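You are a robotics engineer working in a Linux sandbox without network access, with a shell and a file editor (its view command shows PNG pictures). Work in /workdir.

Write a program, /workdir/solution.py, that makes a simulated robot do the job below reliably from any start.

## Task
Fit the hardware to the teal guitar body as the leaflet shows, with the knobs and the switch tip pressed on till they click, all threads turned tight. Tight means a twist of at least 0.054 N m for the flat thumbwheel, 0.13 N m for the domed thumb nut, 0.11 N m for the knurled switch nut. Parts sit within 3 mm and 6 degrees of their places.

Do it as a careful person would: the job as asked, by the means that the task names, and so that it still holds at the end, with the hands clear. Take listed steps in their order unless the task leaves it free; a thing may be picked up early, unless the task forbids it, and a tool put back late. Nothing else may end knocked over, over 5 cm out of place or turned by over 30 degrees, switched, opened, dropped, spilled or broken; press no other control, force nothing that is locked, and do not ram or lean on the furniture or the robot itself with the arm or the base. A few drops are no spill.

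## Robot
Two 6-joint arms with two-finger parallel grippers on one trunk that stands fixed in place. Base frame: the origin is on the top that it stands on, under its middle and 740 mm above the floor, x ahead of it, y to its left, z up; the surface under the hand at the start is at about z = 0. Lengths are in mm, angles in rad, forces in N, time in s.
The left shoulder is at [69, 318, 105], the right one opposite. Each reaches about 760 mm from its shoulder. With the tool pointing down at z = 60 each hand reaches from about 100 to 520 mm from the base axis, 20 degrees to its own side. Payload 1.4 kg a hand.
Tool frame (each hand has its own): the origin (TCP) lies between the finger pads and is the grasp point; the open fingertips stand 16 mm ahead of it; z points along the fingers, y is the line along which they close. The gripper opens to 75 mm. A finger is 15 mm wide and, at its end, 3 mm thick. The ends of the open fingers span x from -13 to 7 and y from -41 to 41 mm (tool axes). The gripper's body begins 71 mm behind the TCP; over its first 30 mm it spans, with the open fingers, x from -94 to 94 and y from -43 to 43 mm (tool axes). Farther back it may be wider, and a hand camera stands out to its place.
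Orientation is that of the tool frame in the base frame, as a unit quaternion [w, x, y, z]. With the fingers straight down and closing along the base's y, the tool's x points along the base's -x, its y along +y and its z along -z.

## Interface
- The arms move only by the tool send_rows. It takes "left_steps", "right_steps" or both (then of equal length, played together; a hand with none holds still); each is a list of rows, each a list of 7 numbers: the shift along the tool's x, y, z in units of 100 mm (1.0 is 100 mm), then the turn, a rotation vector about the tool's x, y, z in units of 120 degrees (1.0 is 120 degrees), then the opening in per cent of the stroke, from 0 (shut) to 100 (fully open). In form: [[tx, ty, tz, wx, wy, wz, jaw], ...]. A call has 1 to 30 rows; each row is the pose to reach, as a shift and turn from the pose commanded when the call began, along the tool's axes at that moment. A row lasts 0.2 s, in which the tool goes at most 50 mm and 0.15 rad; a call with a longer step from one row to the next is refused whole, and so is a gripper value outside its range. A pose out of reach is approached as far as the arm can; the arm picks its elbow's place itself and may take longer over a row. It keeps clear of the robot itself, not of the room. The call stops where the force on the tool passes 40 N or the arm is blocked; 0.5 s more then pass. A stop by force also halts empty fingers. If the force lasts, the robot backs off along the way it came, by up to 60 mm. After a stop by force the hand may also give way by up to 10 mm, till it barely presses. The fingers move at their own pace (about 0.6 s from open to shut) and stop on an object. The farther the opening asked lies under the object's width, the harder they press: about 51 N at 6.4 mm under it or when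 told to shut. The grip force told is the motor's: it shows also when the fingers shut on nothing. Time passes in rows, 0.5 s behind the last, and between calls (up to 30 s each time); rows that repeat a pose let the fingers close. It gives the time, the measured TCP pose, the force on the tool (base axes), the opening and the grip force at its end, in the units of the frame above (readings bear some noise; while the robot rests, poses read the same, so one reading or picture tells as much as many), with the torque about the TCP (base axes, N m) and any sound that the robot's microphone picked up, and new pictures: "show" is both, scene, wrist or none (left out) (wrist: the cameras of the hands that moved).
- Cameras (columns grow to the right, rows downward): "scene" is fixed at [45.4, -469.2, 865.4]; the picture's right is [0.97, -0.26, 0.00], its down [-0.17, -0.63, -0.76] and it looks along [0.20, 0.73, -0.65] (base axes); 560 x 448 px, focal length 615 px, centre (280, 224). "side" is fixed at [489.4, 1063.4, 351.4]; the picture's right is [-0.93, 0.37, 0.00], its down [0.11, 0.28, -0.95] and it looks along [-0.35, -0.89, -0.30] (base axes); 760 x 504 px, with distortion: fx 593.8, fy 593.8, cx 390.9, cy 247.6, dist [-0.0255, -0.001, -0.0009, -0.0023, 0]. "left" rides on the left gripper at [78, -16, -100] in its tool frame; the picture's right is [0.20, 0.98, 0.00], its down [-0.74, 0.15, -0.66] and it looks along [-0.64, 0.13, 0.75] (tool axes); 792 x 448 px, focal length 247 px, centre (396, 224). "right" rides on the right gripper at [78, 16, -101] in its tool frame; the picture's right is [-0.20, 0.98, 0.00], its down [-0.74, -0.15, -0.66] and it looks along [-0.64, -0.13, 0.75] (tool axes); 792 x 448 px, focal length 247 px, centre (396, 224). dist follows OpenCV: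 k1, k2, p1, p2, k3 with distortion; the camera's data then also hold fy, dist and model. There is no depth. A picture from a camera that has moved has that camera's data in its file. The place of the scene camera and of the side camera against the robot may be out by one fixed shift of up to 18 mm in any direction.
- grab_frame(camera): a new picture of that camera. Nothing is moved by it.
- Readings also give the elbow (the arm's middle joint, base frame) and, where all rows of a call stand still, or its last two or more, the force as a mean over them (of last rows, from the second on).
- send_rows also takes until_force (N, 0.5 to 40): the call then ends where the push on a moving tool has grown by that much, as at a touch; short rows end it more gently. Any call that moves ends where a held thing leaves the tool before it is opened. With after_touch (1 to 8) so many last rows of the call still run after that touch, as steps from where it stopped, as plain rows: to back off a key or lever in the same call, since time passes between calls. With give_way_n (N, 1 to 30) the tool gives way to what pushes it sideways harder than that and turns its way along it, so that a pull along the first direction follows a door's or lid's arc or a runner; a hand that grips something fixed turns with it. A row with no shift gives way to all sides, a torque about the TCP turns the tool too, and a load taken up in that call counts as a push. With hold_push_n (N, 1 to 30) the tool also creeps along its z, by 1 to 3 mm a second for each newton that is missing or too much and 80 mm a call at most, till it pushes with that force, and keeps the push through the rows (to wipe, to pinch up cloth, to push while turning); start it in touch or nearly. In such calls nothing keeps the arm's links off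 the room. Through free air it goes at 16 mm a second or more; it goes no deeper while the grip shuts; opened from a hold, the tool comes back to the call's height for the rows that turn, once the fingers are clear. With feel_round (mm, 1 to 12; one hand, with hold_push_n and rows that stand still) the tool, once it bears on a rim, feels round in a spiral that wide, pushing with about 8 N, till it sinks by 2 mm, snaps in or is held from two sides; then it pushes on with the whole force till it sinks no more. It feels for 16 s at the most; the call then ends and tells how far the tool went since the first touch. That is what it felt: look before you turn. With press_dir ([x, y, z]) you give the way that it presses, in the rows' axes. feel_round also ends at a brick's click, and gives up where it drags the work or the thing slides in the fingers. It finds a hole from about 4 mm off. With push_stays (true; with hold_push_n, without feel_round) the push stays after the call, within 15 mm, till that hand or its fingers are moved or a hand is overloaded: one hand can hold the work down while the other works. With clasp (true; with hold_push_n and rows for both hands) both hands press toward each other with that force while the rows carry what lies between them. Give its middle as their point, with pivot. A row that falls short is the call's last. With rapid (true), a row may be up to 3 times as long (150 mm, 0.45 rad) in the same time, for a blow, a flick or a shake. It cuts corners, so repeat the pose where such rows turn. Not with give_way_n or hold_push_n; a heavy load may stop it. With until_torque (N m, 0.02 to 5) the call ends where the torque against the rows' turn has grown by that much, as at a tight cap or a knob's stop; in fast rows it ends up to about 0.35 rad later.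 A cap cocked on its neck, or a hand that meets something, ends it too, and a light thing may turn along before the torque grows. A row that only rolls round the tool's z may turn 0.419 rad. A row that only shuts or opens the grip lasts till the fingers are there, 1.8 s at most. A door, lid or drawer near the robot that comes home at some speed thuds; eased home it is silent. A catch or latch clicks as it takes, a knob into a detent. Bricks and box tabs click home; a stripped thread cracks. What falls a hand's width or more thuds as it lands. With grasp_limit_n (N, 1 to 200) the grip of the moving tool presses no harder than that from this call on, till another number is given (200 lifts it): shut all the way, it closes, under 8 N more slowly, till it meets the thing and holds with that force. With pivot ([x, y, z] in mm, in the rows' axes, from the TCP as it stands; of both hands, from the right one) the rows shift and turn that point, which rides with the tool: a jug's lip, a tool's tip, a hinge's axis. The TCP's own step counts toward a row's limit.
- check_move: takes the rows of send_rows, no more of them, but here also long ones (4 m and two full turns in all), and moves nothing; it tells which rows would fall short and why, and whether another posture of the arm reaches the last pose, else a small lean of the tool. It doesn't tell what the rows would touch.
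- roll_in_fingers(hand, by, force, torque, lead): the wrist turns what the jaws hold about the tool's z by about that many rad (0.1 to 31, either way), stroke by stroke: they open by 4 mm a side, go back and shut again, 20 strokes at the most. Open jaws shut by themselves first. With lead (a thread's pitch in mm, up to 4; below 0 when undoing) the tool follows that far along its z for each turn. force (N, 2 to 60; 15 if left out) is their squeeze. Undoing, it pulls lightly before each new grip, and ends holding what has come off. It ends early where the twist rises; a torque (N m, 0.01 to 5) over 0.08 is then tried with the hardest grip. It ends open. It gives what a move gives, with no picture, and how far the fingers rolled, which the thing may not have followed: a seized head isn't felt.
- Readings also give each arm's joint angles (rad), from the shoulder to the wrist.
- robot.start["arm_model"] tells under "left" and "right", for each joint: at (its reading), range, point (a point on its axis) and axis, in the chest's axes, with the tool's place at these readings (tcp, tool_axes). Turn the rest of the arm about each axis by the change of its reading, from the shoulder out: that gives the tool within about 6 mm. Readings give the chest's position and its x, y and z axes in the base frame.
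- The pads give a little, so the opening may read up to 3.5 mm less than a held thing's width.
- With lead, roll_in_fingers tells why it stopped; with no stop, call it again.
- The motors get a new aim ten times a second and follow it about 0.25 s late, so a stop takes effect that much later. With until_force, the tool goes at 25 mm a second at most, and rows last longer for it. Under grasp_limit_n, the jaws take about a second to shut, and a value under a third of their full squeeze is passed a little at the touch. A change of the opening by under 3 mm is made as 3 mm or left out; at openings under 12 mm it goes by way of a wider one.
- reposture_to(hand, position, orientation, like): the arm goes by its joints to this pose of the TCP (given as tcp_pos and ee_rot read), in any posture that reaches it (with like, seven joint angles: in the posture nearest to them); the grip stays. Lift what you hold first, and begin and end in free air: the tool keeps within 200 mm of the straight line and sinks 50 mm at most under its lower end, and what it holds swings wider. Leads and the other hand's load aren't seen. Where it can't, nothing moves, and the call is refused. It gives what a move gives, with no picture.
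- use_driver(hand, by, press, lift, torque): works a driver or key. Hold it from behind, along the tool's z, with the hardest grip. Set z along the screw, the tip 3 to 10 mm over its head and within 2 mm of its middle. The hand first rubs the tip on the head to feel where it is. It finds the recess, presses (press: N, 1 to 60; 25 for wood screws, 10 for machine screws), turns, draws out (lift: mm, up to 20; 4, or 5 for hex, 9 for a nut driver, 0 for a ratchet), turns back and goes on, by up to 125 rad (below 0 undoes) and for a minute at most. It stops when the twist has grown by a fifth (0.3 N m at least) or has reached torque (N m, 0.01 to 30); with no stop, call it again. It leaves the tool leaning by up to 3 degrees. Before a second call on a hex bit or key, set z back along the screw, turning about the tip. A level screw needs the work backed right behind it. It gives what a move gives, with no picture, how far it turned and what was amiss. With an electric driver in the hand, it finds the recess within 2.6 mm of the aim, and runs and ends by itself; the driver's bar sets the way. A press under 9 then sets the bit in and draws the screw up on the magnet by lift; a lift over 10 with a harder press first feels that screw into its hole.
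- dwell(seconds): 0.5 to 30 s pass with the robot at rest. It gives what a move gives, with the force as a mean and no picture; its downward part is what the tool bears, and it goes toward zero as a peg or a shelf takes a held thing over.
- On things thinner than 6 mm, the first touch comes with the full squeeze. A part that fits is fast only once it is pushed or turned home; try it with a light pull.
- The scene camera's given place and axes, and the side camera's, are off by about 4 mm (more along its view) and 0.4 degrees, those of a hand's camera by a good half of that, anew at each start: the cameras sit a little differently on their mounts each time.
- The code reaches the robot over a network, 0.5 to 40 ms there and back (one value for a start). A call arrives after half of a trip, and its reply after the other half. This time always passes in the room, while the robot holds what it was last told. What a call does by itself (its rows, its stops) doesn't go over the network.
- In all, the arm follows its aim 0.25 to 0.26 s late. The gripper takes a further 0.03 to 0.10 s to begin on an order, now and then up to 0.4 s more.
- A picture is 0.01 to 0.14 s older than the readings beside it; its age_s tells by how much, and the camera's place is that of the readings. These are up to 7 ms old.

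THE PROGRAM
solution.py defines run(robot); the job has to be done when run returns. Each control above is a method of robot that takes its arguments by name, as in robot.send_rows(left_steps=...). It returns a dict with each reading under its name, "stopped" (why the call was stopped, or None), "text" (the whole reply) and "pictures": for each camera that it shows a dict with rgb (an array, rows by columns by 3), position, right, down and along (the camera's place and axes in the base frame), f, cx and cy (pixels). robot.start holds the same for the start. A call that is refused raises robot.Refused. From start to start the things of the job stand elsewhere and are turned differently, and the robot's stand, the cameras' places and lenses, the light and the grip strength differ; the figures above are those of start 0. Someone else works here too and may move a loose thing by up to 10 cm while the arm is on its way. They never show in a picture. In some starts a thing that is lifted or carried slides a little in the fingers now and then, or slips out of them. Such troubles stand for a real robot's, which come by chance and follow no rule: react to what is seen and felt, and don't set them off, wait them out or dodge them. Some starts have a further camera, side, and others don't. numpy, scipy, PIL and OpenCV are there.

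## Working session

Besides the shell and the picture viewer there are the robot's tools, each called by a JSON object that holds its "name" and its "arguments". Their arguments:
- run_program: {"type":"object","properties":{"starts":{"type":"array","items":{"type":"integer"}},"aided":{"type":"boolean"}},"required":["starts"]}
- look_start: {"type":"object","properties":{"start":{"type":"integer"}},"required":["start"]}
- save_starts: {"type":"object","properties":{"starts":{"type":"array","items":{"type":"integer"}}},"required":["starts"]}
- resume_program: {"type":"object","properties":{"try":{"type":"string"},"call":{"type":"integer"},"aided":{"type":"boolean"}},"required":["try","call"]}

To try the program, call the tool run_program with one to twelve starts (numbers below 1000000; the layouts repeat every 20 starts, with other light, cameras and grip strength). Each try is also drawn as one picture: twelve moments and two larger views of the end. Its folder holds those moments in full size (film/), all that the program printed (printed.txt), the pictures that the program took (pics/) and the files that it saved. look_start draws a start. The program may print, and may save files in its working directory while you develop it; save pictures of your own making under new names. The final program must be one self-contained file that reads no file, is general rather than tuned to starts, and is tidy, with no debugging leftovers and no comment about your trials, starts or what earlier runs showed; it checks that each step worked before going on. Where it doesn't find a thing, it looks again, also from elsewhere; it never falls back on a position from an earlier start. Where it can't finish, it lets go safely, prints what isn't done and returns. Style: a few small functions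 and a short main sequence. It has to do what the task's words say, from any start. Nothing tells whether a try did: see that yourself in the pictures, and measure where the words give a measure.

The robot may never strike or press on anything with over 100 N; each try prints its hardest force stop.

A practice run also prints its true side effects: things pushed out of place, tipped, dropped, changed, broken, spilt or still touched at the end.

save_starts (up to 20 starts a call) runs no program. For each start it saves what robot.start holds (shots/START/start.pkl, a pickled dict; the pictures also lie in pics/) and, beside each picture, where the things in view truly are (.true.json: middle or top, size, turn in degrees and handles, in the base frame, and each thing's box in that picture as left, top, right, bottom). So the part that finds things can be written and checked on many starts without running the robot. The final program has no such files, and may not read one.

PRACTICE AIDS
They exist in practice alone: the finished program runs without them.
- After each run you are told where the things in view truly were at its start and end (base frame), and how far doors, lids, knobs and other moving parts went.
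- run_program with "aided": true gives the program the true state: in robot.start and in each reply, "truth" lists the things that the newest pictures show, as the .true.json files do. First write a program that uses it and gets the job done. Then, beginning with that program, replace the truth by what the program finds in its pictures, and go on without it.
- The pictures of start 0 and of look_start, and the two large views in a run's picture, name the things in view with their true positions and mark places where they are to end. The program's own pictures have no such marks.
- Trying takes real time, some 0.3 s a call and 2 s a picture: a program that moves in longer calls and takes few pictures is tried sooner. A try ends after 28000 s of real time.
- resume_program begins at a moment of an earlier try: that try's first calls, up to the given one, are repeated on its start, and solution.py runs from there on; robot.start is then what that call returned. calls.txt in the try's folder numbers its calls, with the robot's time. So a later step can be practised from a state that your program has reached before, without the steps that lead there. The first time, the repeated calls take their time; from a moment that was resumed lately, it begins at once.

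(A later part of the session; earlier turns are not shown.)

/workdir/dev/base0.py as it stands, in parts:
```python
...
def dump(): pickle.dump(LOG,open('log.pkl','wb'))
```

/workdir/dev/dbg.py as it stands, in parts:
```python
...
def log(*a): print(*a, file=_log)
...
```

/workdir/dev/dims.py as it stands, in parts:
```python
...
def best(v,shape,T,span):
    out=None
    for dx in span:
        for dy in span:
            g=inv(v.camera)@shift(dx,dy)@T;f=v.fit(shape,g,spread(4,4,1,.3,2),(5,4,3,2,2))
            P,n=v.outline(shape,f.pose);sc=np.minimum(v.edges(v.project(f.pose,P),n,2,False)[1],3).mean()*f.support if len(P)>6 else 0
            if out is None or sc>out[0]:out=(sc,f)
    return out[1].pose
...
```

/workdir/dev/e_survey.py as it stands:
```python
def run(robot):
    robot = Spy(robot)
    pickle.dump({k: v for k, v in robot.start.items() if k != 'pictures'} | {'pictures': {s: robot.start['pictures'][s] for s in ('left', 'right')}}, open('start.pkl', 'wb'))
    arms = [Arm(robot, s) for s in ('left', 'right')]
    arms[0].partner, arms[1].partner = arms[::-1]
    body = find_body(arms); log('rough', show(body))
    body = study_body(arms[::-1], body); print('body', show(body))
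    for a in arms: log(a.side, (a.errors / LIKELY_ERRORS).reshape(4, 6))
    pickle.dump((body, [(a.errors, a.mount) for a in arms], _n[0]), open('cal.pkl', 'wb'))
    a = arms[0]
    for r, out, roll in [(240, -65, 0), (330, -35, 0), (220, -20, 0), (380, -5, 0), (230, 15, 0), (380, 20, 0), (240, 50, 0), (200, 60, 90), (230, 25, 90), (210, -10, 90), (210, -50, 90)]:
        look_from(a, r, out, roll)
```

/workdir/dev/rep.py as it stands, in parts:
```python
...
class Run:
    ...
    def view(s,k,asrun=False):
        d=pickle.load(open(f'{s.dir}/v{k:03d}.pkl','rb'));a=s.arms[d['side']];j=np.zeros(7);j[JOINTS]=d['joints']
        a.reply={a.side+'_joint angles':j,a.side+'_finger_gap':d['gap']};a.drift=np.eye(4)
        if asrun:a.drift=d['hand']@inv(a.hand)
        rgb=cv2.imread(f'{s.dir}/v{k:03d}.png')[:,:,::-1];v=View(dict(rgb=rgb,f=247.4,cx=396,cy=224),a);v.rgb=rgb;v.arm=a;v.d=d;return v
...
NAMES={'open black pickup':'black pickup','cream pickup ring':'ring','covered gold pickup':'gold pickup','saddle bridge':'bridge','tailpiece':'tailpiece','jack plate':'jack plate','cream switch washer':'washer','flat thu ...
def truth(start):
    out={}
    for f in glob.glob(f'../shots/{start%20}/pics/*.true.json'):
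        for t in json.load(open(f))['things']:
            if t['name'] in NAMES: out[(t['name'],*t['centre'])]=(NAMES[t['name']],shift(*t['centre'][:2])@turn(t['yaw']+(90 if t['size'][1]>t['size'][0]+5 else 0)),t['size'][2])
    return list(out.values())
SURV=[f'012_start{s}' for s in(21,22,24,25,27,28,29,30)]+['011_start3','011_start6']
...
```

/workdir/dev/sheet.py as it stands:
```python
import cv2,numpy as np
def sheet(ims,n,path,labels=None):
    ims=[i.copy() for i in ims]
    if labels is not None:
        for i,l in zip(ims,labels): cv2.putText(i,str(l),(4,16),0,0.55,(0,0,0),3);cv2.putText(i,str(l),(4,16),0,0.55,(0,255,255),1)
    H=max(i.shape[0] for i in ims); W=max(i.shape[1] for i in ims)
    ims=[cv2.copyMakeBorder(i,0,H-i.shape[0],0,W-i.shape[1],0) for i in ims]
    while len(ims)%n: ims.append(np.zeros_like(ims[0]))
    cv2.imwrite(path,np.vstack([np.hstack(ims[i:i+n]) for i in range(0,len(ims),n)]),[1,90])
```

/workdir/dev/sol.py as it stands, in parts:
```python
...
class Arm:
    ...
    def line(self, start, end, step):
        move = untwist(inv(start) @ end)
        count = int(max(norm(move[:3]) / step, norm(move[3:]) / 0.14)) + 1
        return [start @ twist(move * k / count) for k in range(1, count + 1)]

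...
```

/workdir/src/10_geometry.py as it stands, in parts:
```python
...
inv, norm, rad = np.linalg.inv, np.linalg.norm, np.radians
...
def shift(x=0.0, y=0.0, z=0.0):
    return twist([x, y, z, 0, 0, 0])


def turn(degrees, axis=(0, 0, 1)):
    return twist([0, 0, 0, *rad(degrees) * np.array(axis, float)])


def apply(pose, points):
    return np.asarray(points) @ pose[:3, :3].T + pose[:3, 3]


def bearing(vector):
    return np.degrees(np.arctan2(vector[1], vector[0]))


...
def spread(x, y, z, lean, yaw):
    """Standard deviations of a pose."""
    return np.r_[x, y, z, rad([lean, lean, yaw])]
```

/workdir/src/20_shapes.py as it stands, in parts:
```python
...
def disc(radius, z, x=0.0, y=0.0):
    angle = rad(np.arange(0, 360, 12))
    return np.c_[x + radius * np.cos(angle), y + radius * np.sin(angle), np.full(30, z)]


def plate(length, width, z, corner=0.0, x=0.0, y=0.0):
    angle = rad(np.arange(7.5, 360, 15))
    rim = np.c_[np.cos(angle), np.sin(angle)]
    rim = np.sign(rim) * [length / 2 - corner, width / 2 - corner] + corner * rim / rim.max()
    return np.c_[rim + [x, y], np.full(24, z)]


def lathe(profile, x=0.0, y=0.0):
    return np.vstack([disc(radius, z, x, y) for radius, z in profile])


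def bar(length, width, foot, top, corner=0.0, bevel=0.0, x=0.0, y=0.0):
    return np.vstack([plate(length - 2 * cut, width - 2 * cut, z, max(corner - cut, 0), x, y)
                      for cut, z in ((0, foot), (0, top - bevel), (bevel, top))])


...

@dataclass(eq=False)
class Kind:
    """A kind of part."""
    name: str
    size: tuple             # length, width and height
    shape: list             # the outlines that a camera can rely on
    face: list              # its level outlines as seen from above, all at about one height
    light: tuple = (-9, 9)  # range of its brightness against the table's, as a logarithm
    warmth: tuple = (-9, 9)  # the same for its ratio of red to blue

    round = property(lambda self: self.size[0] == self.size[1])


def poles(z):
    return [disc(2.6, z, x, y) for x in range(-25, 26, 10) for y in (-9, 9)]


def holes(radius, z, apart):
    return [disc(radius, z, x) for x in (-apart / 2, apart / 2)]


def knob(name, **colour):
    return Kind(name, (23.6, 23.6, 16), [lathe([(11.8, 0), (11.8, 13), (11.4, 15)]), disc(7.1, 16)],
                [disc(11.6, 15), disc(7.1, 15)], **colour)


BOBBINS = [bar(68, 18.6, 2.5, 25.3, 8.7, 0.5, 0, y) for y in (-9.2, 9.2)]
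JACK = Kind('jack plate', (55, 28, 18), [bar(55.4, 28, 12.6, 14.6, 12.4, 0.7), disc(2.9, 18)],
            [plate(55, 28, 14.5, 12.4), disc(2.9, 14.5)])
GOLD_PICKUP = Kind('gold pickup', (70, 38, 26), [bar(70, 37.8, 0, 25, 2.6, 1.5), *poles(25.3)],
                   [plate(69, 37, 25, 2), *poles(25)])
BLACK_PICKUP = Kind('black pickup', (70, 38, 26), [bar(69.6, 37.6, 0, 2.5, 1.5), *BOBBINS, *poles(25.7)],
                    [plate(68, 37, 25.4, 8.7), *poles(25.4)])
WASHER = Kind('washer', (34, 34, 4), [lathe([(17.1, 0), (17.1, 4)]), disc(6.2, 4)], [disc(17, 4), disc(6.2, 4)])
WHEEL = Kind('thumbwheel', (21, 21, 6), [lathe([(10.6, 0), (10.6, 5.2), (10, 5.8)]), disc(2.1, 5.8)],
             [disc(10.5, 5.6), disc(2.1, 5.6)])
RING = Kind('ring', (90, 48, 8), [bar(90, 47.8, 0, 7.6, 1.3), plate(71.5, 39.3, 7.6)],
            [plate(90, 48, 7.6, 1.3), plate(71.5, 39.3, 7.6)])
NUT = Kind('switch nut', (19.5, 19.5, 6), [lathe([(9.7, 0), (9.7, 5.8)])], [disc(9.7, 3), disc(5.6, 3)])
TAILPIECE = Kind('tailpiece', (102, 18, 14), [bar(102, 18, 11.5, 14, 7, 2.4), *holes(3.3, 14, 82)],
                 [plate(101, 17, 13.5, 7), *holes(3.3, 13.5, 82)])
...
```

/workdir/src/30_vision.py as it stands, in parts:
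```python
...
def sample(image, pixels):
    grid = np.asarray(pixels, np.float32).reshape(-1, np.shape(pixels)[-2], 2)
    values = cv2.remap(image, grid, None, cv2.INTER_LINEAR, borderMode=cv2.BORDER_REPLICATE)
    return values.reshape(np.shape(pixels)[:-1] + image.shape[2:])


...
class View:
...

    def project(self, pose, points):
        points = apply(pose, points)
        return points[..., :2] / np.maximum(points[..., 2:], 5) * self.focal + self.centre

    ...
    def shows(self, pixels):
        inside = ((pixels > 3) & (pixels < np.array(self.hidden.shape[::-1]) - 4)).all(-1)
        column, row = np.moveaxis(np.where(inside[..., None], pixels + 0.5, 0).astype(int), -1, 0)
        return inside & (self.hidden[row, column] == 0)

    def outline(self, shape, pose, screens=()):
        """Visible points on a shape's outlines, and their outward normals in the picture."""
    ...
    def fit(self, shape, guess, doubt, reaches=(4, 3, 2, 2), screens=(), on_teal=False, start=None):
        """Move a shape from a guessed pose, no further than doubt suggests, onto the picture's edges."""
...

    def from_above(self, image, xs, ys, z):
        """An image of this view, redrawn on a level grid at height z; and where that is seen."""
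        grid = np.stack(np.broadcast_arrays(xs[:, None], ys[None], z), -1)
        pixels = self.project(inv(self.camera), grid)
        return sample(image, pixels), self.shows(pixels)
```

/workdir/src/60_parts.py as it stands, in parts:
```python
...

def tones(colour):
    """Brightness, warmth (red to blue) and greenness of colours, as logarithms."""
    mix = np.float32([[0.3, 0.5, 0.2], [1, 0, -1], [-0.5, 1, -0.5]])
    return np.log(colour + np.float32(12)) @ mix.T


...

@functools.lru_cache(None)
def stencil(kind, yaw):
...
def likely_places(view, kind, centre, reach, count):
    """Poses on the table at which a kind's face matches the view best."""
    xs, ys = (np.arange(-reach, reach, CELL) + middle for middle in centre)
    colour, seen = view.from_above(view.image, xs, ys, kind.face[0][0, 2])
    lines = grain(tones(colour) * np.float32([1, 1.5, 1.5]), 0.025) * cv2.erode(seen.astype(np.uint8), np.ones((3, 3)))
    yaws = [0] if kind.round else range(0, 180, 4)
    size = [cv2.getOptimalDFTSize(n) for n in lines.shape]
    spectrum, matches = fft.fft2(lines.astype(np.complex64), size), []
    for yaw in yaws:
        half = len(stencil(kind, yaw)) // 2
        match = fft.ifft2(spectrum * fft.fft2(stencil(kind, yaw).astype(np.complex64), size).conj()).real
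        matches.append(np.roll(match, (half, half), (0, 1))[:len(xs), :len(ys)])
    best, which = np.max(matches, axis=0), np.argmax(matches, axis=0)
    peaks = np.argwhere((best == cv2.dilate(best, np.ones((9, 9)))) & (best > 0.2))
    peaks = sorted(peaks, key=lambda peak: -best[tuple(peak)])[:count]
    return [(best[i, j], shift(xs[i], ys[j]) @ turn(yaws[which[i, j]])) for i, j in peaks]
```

View /workdir/start0/pics/000_scene.png

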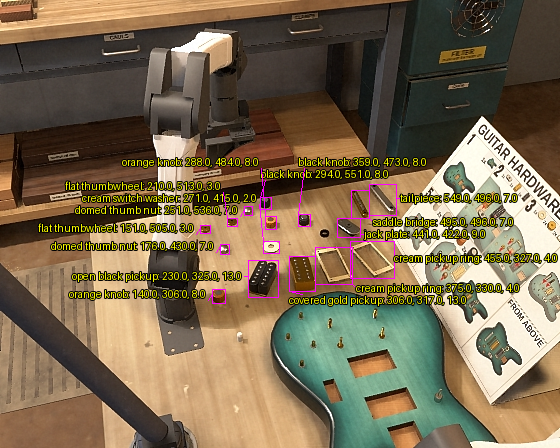

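```bash
cd /workdir && python3 - <<'E'
import re
s=open('src/20_shapes.py').read()
a=s.index('@dataclass(eq=False)\nclass Kind')
s=s[:a]+'''# Least and most brightness, warmth and greenness of a finish, against the bench round it.
GOLD, CHROME = ((-9, -9, 0.07), (9, 9, 9)), ((-0.5, -9, -9), (9, -0.02, 0.04))
BLACK, CREAM = ((-9, -9, -9), (-0.2, 0.12, 0.05)), ((0.15, -9, -9), (9, 0.07, 0.09))
ORANGE = ((-0.5, 0.3, -9), (9, 9, 9))


@dataclass(eq=False)
class Kind:
    """A kind of part."""
    name: str
    size: tuple     # length, width and height
    finish: tuple
    solids: list    # the outlines that a camera can rely on
    marks: list     # holes and other flat outlines on them
    face: list      # its level outlines as seen from above, all at about one height

    shape = property(lambda self: self.solids + self.marks)
    round = property(lambda self: self.size[0] == self.size[1])

    def footprint(self, margin=0.0, z=0.0):
        length, width = np.add(self.size[:2], 2 * margin)
        return plate(length, width, z, width / 2 if self.round else max(margin, 0) + 2)


def poles(z):
    return [disc(2.6, z, x, y) for x in range(-25, 26, 10) for y in (-9, 9)]


def holes(radius, z, apart):
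    return [disc(radius, z, x) for x in (-apart / 2, apart / 2)]


def knob(name, finish):
    return Kind(name, (23.6, 23.6, 16), finish, [lathe([(11.8, 0), (11.8, 13), (11.4, 15)])], [disc(7.1, 16)],
                [disc(11.6, 15), disc(7.1, 15)])


BOBBINS = [bar(68, 18.6, 2.5, 25.3, 8.7, 0.5, 0, y) for y in (-9.2, 9.2)]
JACK = Kind('jack plate', (55, 28, 18), CHROME, [bar(55.4, 28, 12.6, 14.6, 12.4, 0.7)], [disc(2.9, 18)],
            [plate(55, 28, 14.5, 12.4), disc(2.9, 14.5)])
GOLD_PICKUP = Kind('gold pickup', (70, 38, 26), GOLD, [bar(70, 37.8, 0, 25, 2.6, 1.5)], poles(25.3),
                   [plate(69, 37, 25, 2), *poles(25)])
BLACK_PICKUP = Kind('black pickup', (70, 38, 26), BLACK, [bar(69.6, 37.6, 0, 2.5, 1.5), *BOBBINS], poles(25.7),
                    [plate(68, 37, 25.4, 8.7), *poles(25.4)])
WASHER = Kind('washer', (34, 34, 4), CREAM, [lathe([(17.1, 0), (17.1, 4)])], [disc(6.2, 4)], [disc(17, 4), disc(6.2, 4)])
WHEEL = Kind('thumbwheel', (21, 21, 6), GOLD, [lathe([(10.6, 0), (10.6, 5.2), (10, 5.8)])], [disc(2.1, 5.8)],
             [disc(10.5, 5.6), disc(2.1, 5.6)])
RING = Kind('ring', (90, 48, 8), CREAM, [bar(90, 47.8, 0, 7.6, 1.3)], [plate(71.5, 39.3, 7.6)],
            [plate(90, 48, 7.6, 1.3), plate(71.5, 39.3, 7.6)])
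NUT = Kind('switch nut', (19.5, 19.5, 6), BLACK, [lathe([(9.7, 0), (9.7, 5.8)])], [], [disc(9.7, 3), disc(5.6, 3)])
TAILPIECE = Kind('tailpiece', (102, 18, 14), CHROME, [bar(102, 18, 11.5, 14, 7, 2.4)], holes(3.3, 14, 82),
                 [plate(101, 17, 13.5, 7), *holes(3.3, 13.5, 82)])
BRIDGE = Kind('bridge', (90, 14, 13), GOLD, [bar(90, 13.8, 0, 10, 6, 1)], holes(2.3, 10, 74),
              [plate(90, 14, 10, 6), *holes(2.3, 10, 74)])
TIP = Kind('switch tip', (10.4, 10.4, 16), CREAM, [lathe([(5.2, 0), (5.2, 13.2), (3.5, 16)])], [], [disc(5.2, 13)])
DOME = Kind('domed nut', (18, 18, 13), CHROME, [lathe([(8.8, 8), (8, 9.7), (6, 11.5), (3, 12.7), (0.5, 13)])], [],
            [disc(8.8, 9)])
ORANGE_KNOB, BLACK_KNOB = knob('orange knob', ORANGE), knob('black knob', BLACK)
KINDS = [JACK, GOLD_PICKUP, BLACK_PICKUP, WASHER, WHEEL, RING, NUT, TAILPIECE, BRIDGE, TIP, DOME, ORANGE_KNOB, BLACK_KNOB]
'''
open('src/20_shapes.py','w').write(s)

s=open('src/60_parts.py').read()
a=s.index('def tones');b=s.index('@functools.lru_cache')
helpers=s[a:b]
s=s[:a]+s[b:]
s=s.replace("lines = grain(tones(colour) * np.float32([1, 1.5, 1.5]), 0.025) * cv2","lines = colour_grain(colour) * cv2")
s=s.replace("(best > 0.2))","(best > 0.4))").replace("return [(best[i, j], shift(xs[i], ys[j]) @ turn(yaws[which[i, j]])) for i, j in peaks]","return [shift(xs[i], ys[j]) @ turn(yaws[which[i, j]]) for i, j in peaks]")
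s+='''

@dataclass(eq=False)
class Part:
    kind: Kind
    pose: np.ndarray
    score: float = 1.0

    place = property(lambda self: self.pose[:2, 3])

    def distance(self, points):
        """How far points lie from it, as seen from above."""
        local = abs(apply(inv(self.pose), points)[..., :2])
        half = np.array(self.kind.size[:2]) / 2
        return norm(local, axis=-1) - half[0] if self.kind.round else norm(np.maximum(local - half, 0), axis=-1)


def has_finish(view, kind, pose):
    """Whether a thing has a part's colour, and bare bench round it."""
    height = kind.face[0][0, 2]
    rim = kind.footprint(4)
    rim[:, 2] = np.where(rim[:, :2] @ inv(pose)[:2, 3] < 0, height, 0)
    face = kind.face[0] * [*(1 - 3.6 / np.ptp(kind.face[0], axis=0)[:2]), 1]
    rim, face = (view.project(pose, np.vstack([loop, (loop + np.roll(loop, 1, 0)) / 2])) for loop in (rim, face))
    if view.shows(face).mean() < 0.7 or view.shows(rim).mean() < 0.3:
        return False
    rim, face = (tones(sample(view.image, pixels[view.shows(pixels)])) for pixels in (rim, face))
    contrast = np.median(face, 0) - np.median(rim, 0)
    wooden = (abs(rim - view.bench_tones) < [0.8, 0.3, 0.09]).all(1).mean()
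    return wooden > 0.6 and (contrast > kind.finish[0]).all() and (contrast < kind.finish[1]).all()


def parts_in(view, kinds, centre, reach):
    """The parts that a view shows standing on the bench."""
    parts = []
    for kind in kinds:
        for rough in likely_places(view, kind, centre, reach, 12 if kind.round else 5):
            pose = view.fit(kind.shape, inv(view.camera) @ rough, spread(2, 2, 0.7, 0.2, 2), (3, 2, 2)).pose
            score = view.likeness(kind, pose)
            if score > 0.62 and has_finish(view, kind, pose):
                parts.append(Part(kind, view.camera @ pose, score))
    return parts


def sift(sightings):
    """One part for each thing that was seen, the likeliest first. Big parts rule out small ones in their place."""
    def evidence(part):
        return sum(other.score ** 8 for other in sightings
                   if other.kind is part.kind and norm(other.place - part.place) < 12) ** 0.125 + part.score

    parts = []
    for part in sorted(sightings, key=lambda part: -evidence(part) - 0.2 * np.log(np.prod(part.kind.size))):
        if all(other.distance(part.pose[:3, 3]) > 8 and part.distance(other.pose[:3, 3]) > 8 for other in parts):
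            parts.append(part)
    return sorted(parts, key=lambda part: -evidence(part))
'''
open('src/60_parts.py','w').write(s)

s=open('src/30_vision.py').read()
s=s.replace("@dataclass\nclass Fit:",helpers+'''def colour_grain(image):
    return grain(tones(image) * np.float32([1, 1.5, 1.5]), 0.025)


@dataclass
class Fit:''')
s=s.replace("    def project(self, pose, points):",'''    @functools.cached_property
    def grain(self):
        lines = colour_grain(self.image)
        return np.dstack([lines.real, lines.imag])

    @functools.cached_property
    def bench_tones(self):
        colours = tones(self.image[:200:4, ::4]).reshape(-1, 3)
        wooden = (colours[:, 1] > 0.1) & (colours[:, 2] < 0.1)
        return np.median(colours[wooden] if wooden.any() else colours, axis=0)

    def project(self, pose, points):''')
s=s.replace("    def from_above(self",'''    def agreement(self, shape, pose, screens=()):
        """How well the picture's edges run along each point of a shape's outlines, from -1 to 1."""
        points, normals = self.outline(shape, pose, screens)
        if len(points) < 4:
            return np.zeros(1)
        pixels, expected = self.project(pose, points), (normals @ [1, -1j]) ** 2
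        return np.max([(sample(self.grain, pixels + side * normals) @ [1, 1j] * expected).real for side in (-0.5, 0.5)], 0)

    def likeness(self, kind, pose):
        """How much a part at a pose looks like the picture, up to 1."""
        whole = self.agreement(kind.shape, pose).mean()
        return min(whole, self.agreement(kind.marks, pose, kind.solids).mean() + 0.25) if kind.marks else whole

    def from_above(self''')
open('src/30_vision.py','w').write(s)
E
cat > dev/det5.py <<'E'
from rep import *
from multiprocessing import Pool
cv2.setNumThreads(1)
KN={k.name:k for k in KINDS}
def job(name):
    R=Run(name);out=[]
    for k in range(R.ncal+1,R.n+1):
        v=R.view(k);c=apply(v.arm.hand,[10,0,0])[:2]
        out+=[(k,p.kind.name,p.pose,p.score) for p in parts_in(v,KINDS,c,200)]
    return out
if __name__=='__main__':
    if len(sys.argv)<2:
        t=time.time()
        with Pool(2) as p:C=dict(zip(SURV,p.map(job,SURV)))
        pickle.dump(C,open('det5.pkl','wb'));print(time.time()-t)
    C=pickle.load(open('det5.pkl','rb'))
    for name in SURV:
        S=[Part(KN[n],P,s) for k,n,P,s in C[name]];parts=sift(S);T=truth(int(name.split('start')[1]));used=set();bad=[]
        for p in parts:
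            m=[j for j,(kn,P,h) in enumerate(T) if kn==p.kind.name and norm(P[:2,3]-p.place)<22]
            if m and m[0] not in used:used.add(m[0])
            else:bad.append((p.kind.name,p.place.round().astype(int).tolist(),round(float(p.score),2),sum(q.kind is p.kind and norm(q.place-p.place)<12 for q in S)))
        print(name,len(T),'missed',[(T[j][0],T[j][1][:2,3].tolist()) for j in range(len(T)) if j not in used],'\n    other',bad)
E
cd dev && python3 build.py dbg.py e_survey.py && python3 det5.py
```

```text
91.80558943748474
012_start21 16 missed [] 
    other [('switch nut', [363, 338], 0.97, np.int64(2)), ('switch tip', [180, 179], 0.93, np.int64(2))]
012_start22 16 missed [] 
    other [('switch nut', [442, 205], 0.96, np.int64(5)), ('switch tip', [148, 70], 0.89, np.int64(1))]
012_start24 16 missed [] 
    other [('switch nut', [420, 297], 0.98, np.int64(3)), ('switch tip', [161, 133], 0.91, np.int64(2))]
012_start25 16 missed [('tailpiece', [526.0, 447.0])] 
    other [('switch nut', [384, 385], 0.98, np.int64(5)), ('switch tip', [230, 213], 0.95, np.int64(4)), ('tailpiece', [511, 465], 0.94, np.int64(1))]
012_start27 16 missed [] 
    other [('switch nut', [389, 220], 0.97, np.int64(5)), ('switch tip', [189, 100], 0.9, np.int64(3))]
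012_start28 16 missed [] 
    other [('switch nut', [375, 407], 0.98, np.int64(6)), ('switch tip', [289, 265], 0.87, np.int64(4))]
012_start29 16 missed [] 
    other [('switch nut', [347, 176], 0.96, np.int64(4)), ('switch tip', [166, 10], 0.78, np.int64(1))]
012_start30 16 missed [] 
    other [('switch nut', [388, 401], 0.98, np.int64(6)), ('switch tip', [163, 277], 0.87, np.int64(3))]
011_start3 16 missed [('ring', [439.0, 328.0]), ('bridge', [433.0, 458.0]), ('tailpiece', [511.0, 465.0]), ('jack plate', [367.0, 492.0]), ('domed nut', [160.0, 531.0]), ('black knob', [386.0, 549.0]), ('black knob', [322.0, 507.0]), ('orange knob', [153.0, 307.0])] 
    other [('black knob', [342, 496], 0.94, np.int64(4)), ('ring', [452, 310], 0.95, np.int64(6)), ('jack plate', [388, 473], 0.93, np.int64(4)), ('switch nut', [400, 397], 0.97, np.int64(2)), ('black knob', [409, 536], 0.95, np.int64(3)), ('tailpiece', [533, 443], 0.93, np.int64(2)), ('switch tip', [207, 249], 0.86, np.int64(3))]
011_start6 16 missed [('ring', [456.0, 107.0]), ('tailpiece', [479.0, 303.0]), ('thumbwheel', [267.0, 346.0])] 
    other [('switch nut', [401, 211], 0.98, np.int64(4)), ('switch tip', [240, 116], 0.93, np.int64(2)), ('domed nut', [517, 339], 0.7, np.int64(1)), ('domed nut', [286, 340], 0.67, np.int64(1)), ('domed nut', [490, 253], 0.65, np.int64(1))]
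```

```bash
cd /workdir/dev && python3 - <<'E'
from rep import *
import collections
for s in range(20):
    o={}
    for f in glob.glob(f'../shots/{s}/pics/*.true.json'):
        for t in json.load(open(f))['things']:
            if t['name'] not in NAMES: o[t['name']]=(t['centre'],t['size'],t['yaw'])
    T=truth(s);parts=[Part(next(k for k in KINDS if k.name==n),P) for n,P,h in T]
    gaps=[min(q.distance(apply(p.pose,p.kind.footprint())).min() for q in parts if q is not p) for p in parts]
    far=sorted(T,key=lambda t:-t[1][0,3])[:3]
    print(s,o,'mingap %.0f'%min(gaps),[(n[:5],*P[:2,3].astype(int).tolist(),int(bearing(P[:,0]))) for n,P,h in far])
ims=[cv2.imread(f'../shots/{s}/pics/'+sorted(x.split('/')[-1] for x in glob.glob(f'../shots/{s}/pics/*scene.png'))[0]) for s in (2,6,8,13,15,17)]
sheet(ims,3,'../view/a.jpg',[str(s) for s in (2,6,8,13,15,17)])
E
```

```text
0 {} mingap 21 [('tailp', 549, 496, 95), ('bridg', 495, 496, 88), ('ring', 455, 327, 102)]
1 {} mingap 15 [('tailp', 463, 357, 94), ('ring', 448, 229, 74), ('black', 416, 329, -91)]
2 {} mingap 25 [('tailp', 489, 291, 109), ('ring', 467, 128, 91), ('bridg', 428, 312, 80)]
3 {} mingap 19 [('tailp', 511, 465, 79), ('ring', 439, 328, 105), ('bridg', 433, 458, 81)]
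4 {} mingap 21 [('tailp', 527, 359, 109), ('ring', 453, 217, 78), ('bridg', 436, 411, 93)]
5 {} mingap 19 [('tailp', 526, 447, 98), ('bridg', 438, 387, 76), ('ring', 406, 265, 97)]
6 {} mingap 21 [('tailp', 479, 303, 75), ('ring', 456, 107, 96), ('bridg', 423, 253, 92)]
7 {} mingap 22 [('tailp', 569, 272, 101), ('bridg', 482, 302, 59), ('ring', 462, 114, 92)]
8 {} mingap 19 [('tailp', 525, 463, 96), ('bridg', 449, 461, 59), ('ring', 443, 316, 68)]
9 {} mingap 16 [('bridg', 520, 275, 90), ('tailp', 463, 274, 91), ('ring', 456, 161, 93)]
10 {} mingap 23 [('tailp', 474, 486, 105), ('ring', 469, 323, 86), ('bridg', 421, 445, 95)]
11 {} mingap 18 [('tailp', 543, 452, 84), ('bridg', 479, 500, 66), ('ring', 466, 359, 94)]
12 {} mingap 22 [('tailp', 548, 297, 80), ('bridg', 481, 265, 117), ('ring', 463, 147, 97)]
13 {} mingap 26 [('tailp', 591, 473, 100), ('bridg', 476, 449, 71), ('ring', 474, 318, 89)]
14 {} mingap 23 [('tailp', 598, 269, 85), ('bridg', 499, 271, 95), ('ring', 451, 132, 92)]
15 {} mingap 18 [('tailp', 483, 598, 118), ('ring', 459, 418, 73), ('bridg', 422, 577, 98)]
16 {} mingap 17 [('tailp', 527, 496, 104), ('bridg', 474, 466, 78), ('ring', 467, 317, 106)]
17 {} mingap 20 [('tailp', 490, 293, 81), ('ring', 447, 155, 74), ('bridg', 434, 275, 91)]
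18 {} mingap 21 [('tailp', 555, 258, 63), ('bridg', 475, 293, 114), ('ring', 467, 132, 95)]
19 {} mingap 19 [('tailp', 503, 580, 58), ('ring', 462, 393, 89), ('bridg', 416, 561, 92)]
```

View /workdir/view/a.jpg

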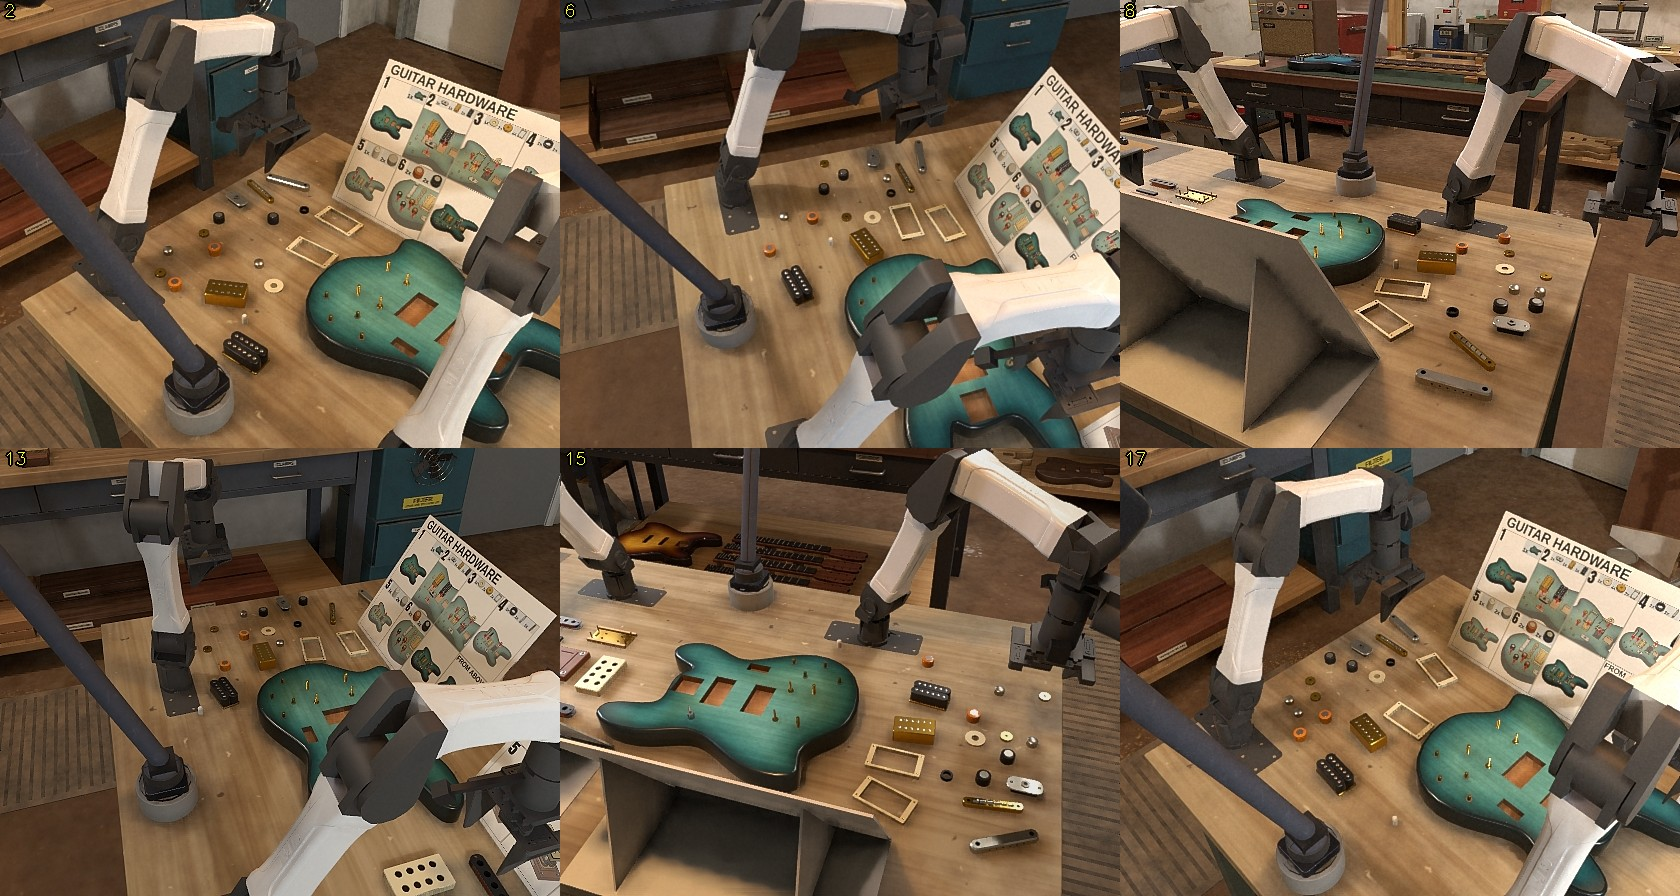

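```bash
cd /workdir/dev && python3 - <<'E'
from rep import *
def bp(s,u,v,z=0):
    f=sorted(glob.glob(f'../shots/{s}/pics/*scene.json'))[0];c=json.load(open(f))
    d=np.array(c['along'])+np.array(c['right'])*(u-c['cx'])/c['f']+np.array(c['down'])*(v-c['cy'])/c['f'];p=np.array(c['position'])
    return (p+d*(z-p[2])/d[2]).round()
print(open(sorted(glob.glob('../shots/2/pics/*scene.json'))[0]).read()[:400])
for s,u,v,cav in[(0,412,245,(372,362)),(2,347,188,(417,311)),(6,395,183,None),(8,258,357,None),(13,378,192,None),(15,330,390,(760-560,698-448)),(17,345,167,(1490-1120,768-448))]:
    print(s,bp(s,u,v),cav and bp(s,*cav,44))
E
```

```text
{"position": [-291.0, -434.0, 765.5], "right": [0.7038, -0.7104, 0.0], "down": [-0.4479, -0.4437, -0.7762], "along": [0.5515, 0.5463, -0.6305], "f": 615.4, "cx": 280.0, "cy": 224.0, "age_s": 0.098}
0 [552. 362.   0.] [348.  79.  44.]
2 [565. 214.   0.] [ 338. -117.   44.]
6 [530. 225.   0.] None
8 [509. 337.   0.] None
13 [544. 343.   0.] None
15 [508. 447.   0.] [329. 173.  44.]
17 [625. 247.   0.] [300. -86.  44.]
```

```bash
cd /workdir/dev && python3 - <<'E'
from rep import *
ims=[];lab=[]
for name in SURV:
    R=Run(name);v=R.view(R.ncal+4)
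    b=R.body;xs=np.arange(20,400,1.);ys=np.arange(-50,560,1.)
    g=np.stack(np.broadcast_arrays(xs[:,None],ys[None],-44.),-1);uv=v.project(inv(v.camera)@b,g)
    im=np.ascontiguousarray(sample(v.rgb[:,:,::-1].astype(np.float32),uv).astype(np.uint8))
    for x in range(100,400,50):cv2.line(im,(0,x-20),(609,x-20),(0,0,255) if x==200 else (255,100,0))
    for y in range(100,560,100):cv2.line(im,(y+50,0),(y+50,379),(0,0,255) if y==300 else (255,100,0))
    ims.append(cv2.resize(im[::-1,::-1].copy(),None,fx=.65,fy=.65,interpolation=cv2.INTER_AREA));lab.append(name[9:]+' %.0f %.0f %.1f'%(*b[:2,3],bearing(b[:,0])))
sheet(ims,4,'../view/a.jpg',lab)
E
```

```text
(no output)
```

View /workdir/view/a.jpg

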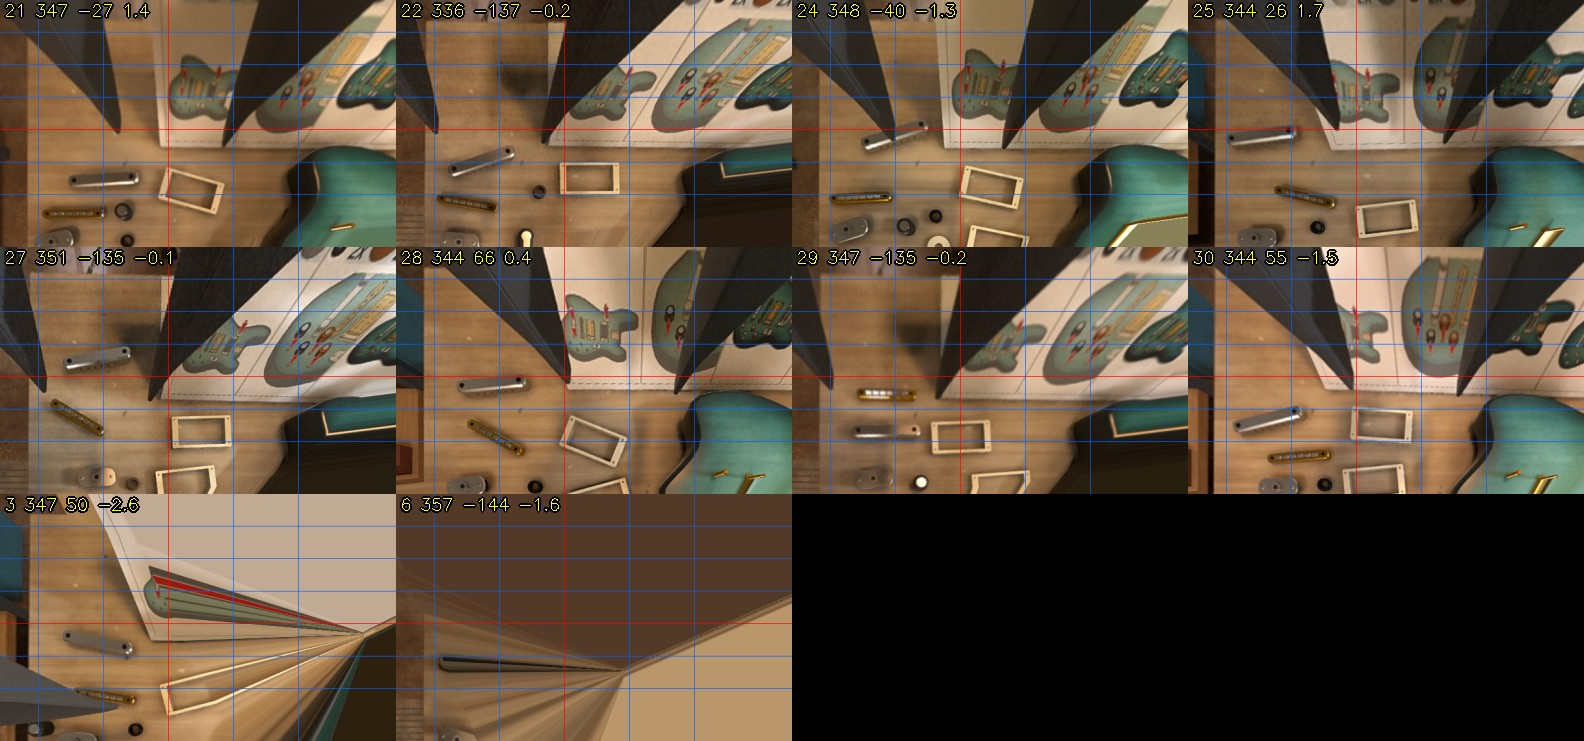

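```bash
cd /workdir/dev && python3 - <<'E'
from rep import *
ims=[]
for s,cam in[(0,'side'),(15,'scene'),(8,'scene'),(6,'scene')]:
    f=sorted(glob.glob(f'../shots/{s}/pics/*{cam}.png'))[0];im=cv2.imread(f);c=json.load(open(f[:-3]+'json'));st=pickle.load(open(f'../shots/{s}/start.pkl','rb'))
    p=np.array(st['left_tcp_pos'])+[0,0,60]-c['position'];R=np.array([c['right'],c['down'],c['along']]);q=R@p;u=q[:2]/q[2]*c['f']+[c['cx'],c['cy']]
    im=(255*(im/255.)**.55).astype(np.uint8);k=int(300*c['f']/q[2])
    ims.append(cv2.resize(cv2.getRectSubPix(im,(k,k),tuple(map(float,u))),(380,380),interpolation=cv2.INTER_CUBIC))
sheet(ims,4,'../view/a.jpg',list('abcd'))
E
```

```text
(no output)
```

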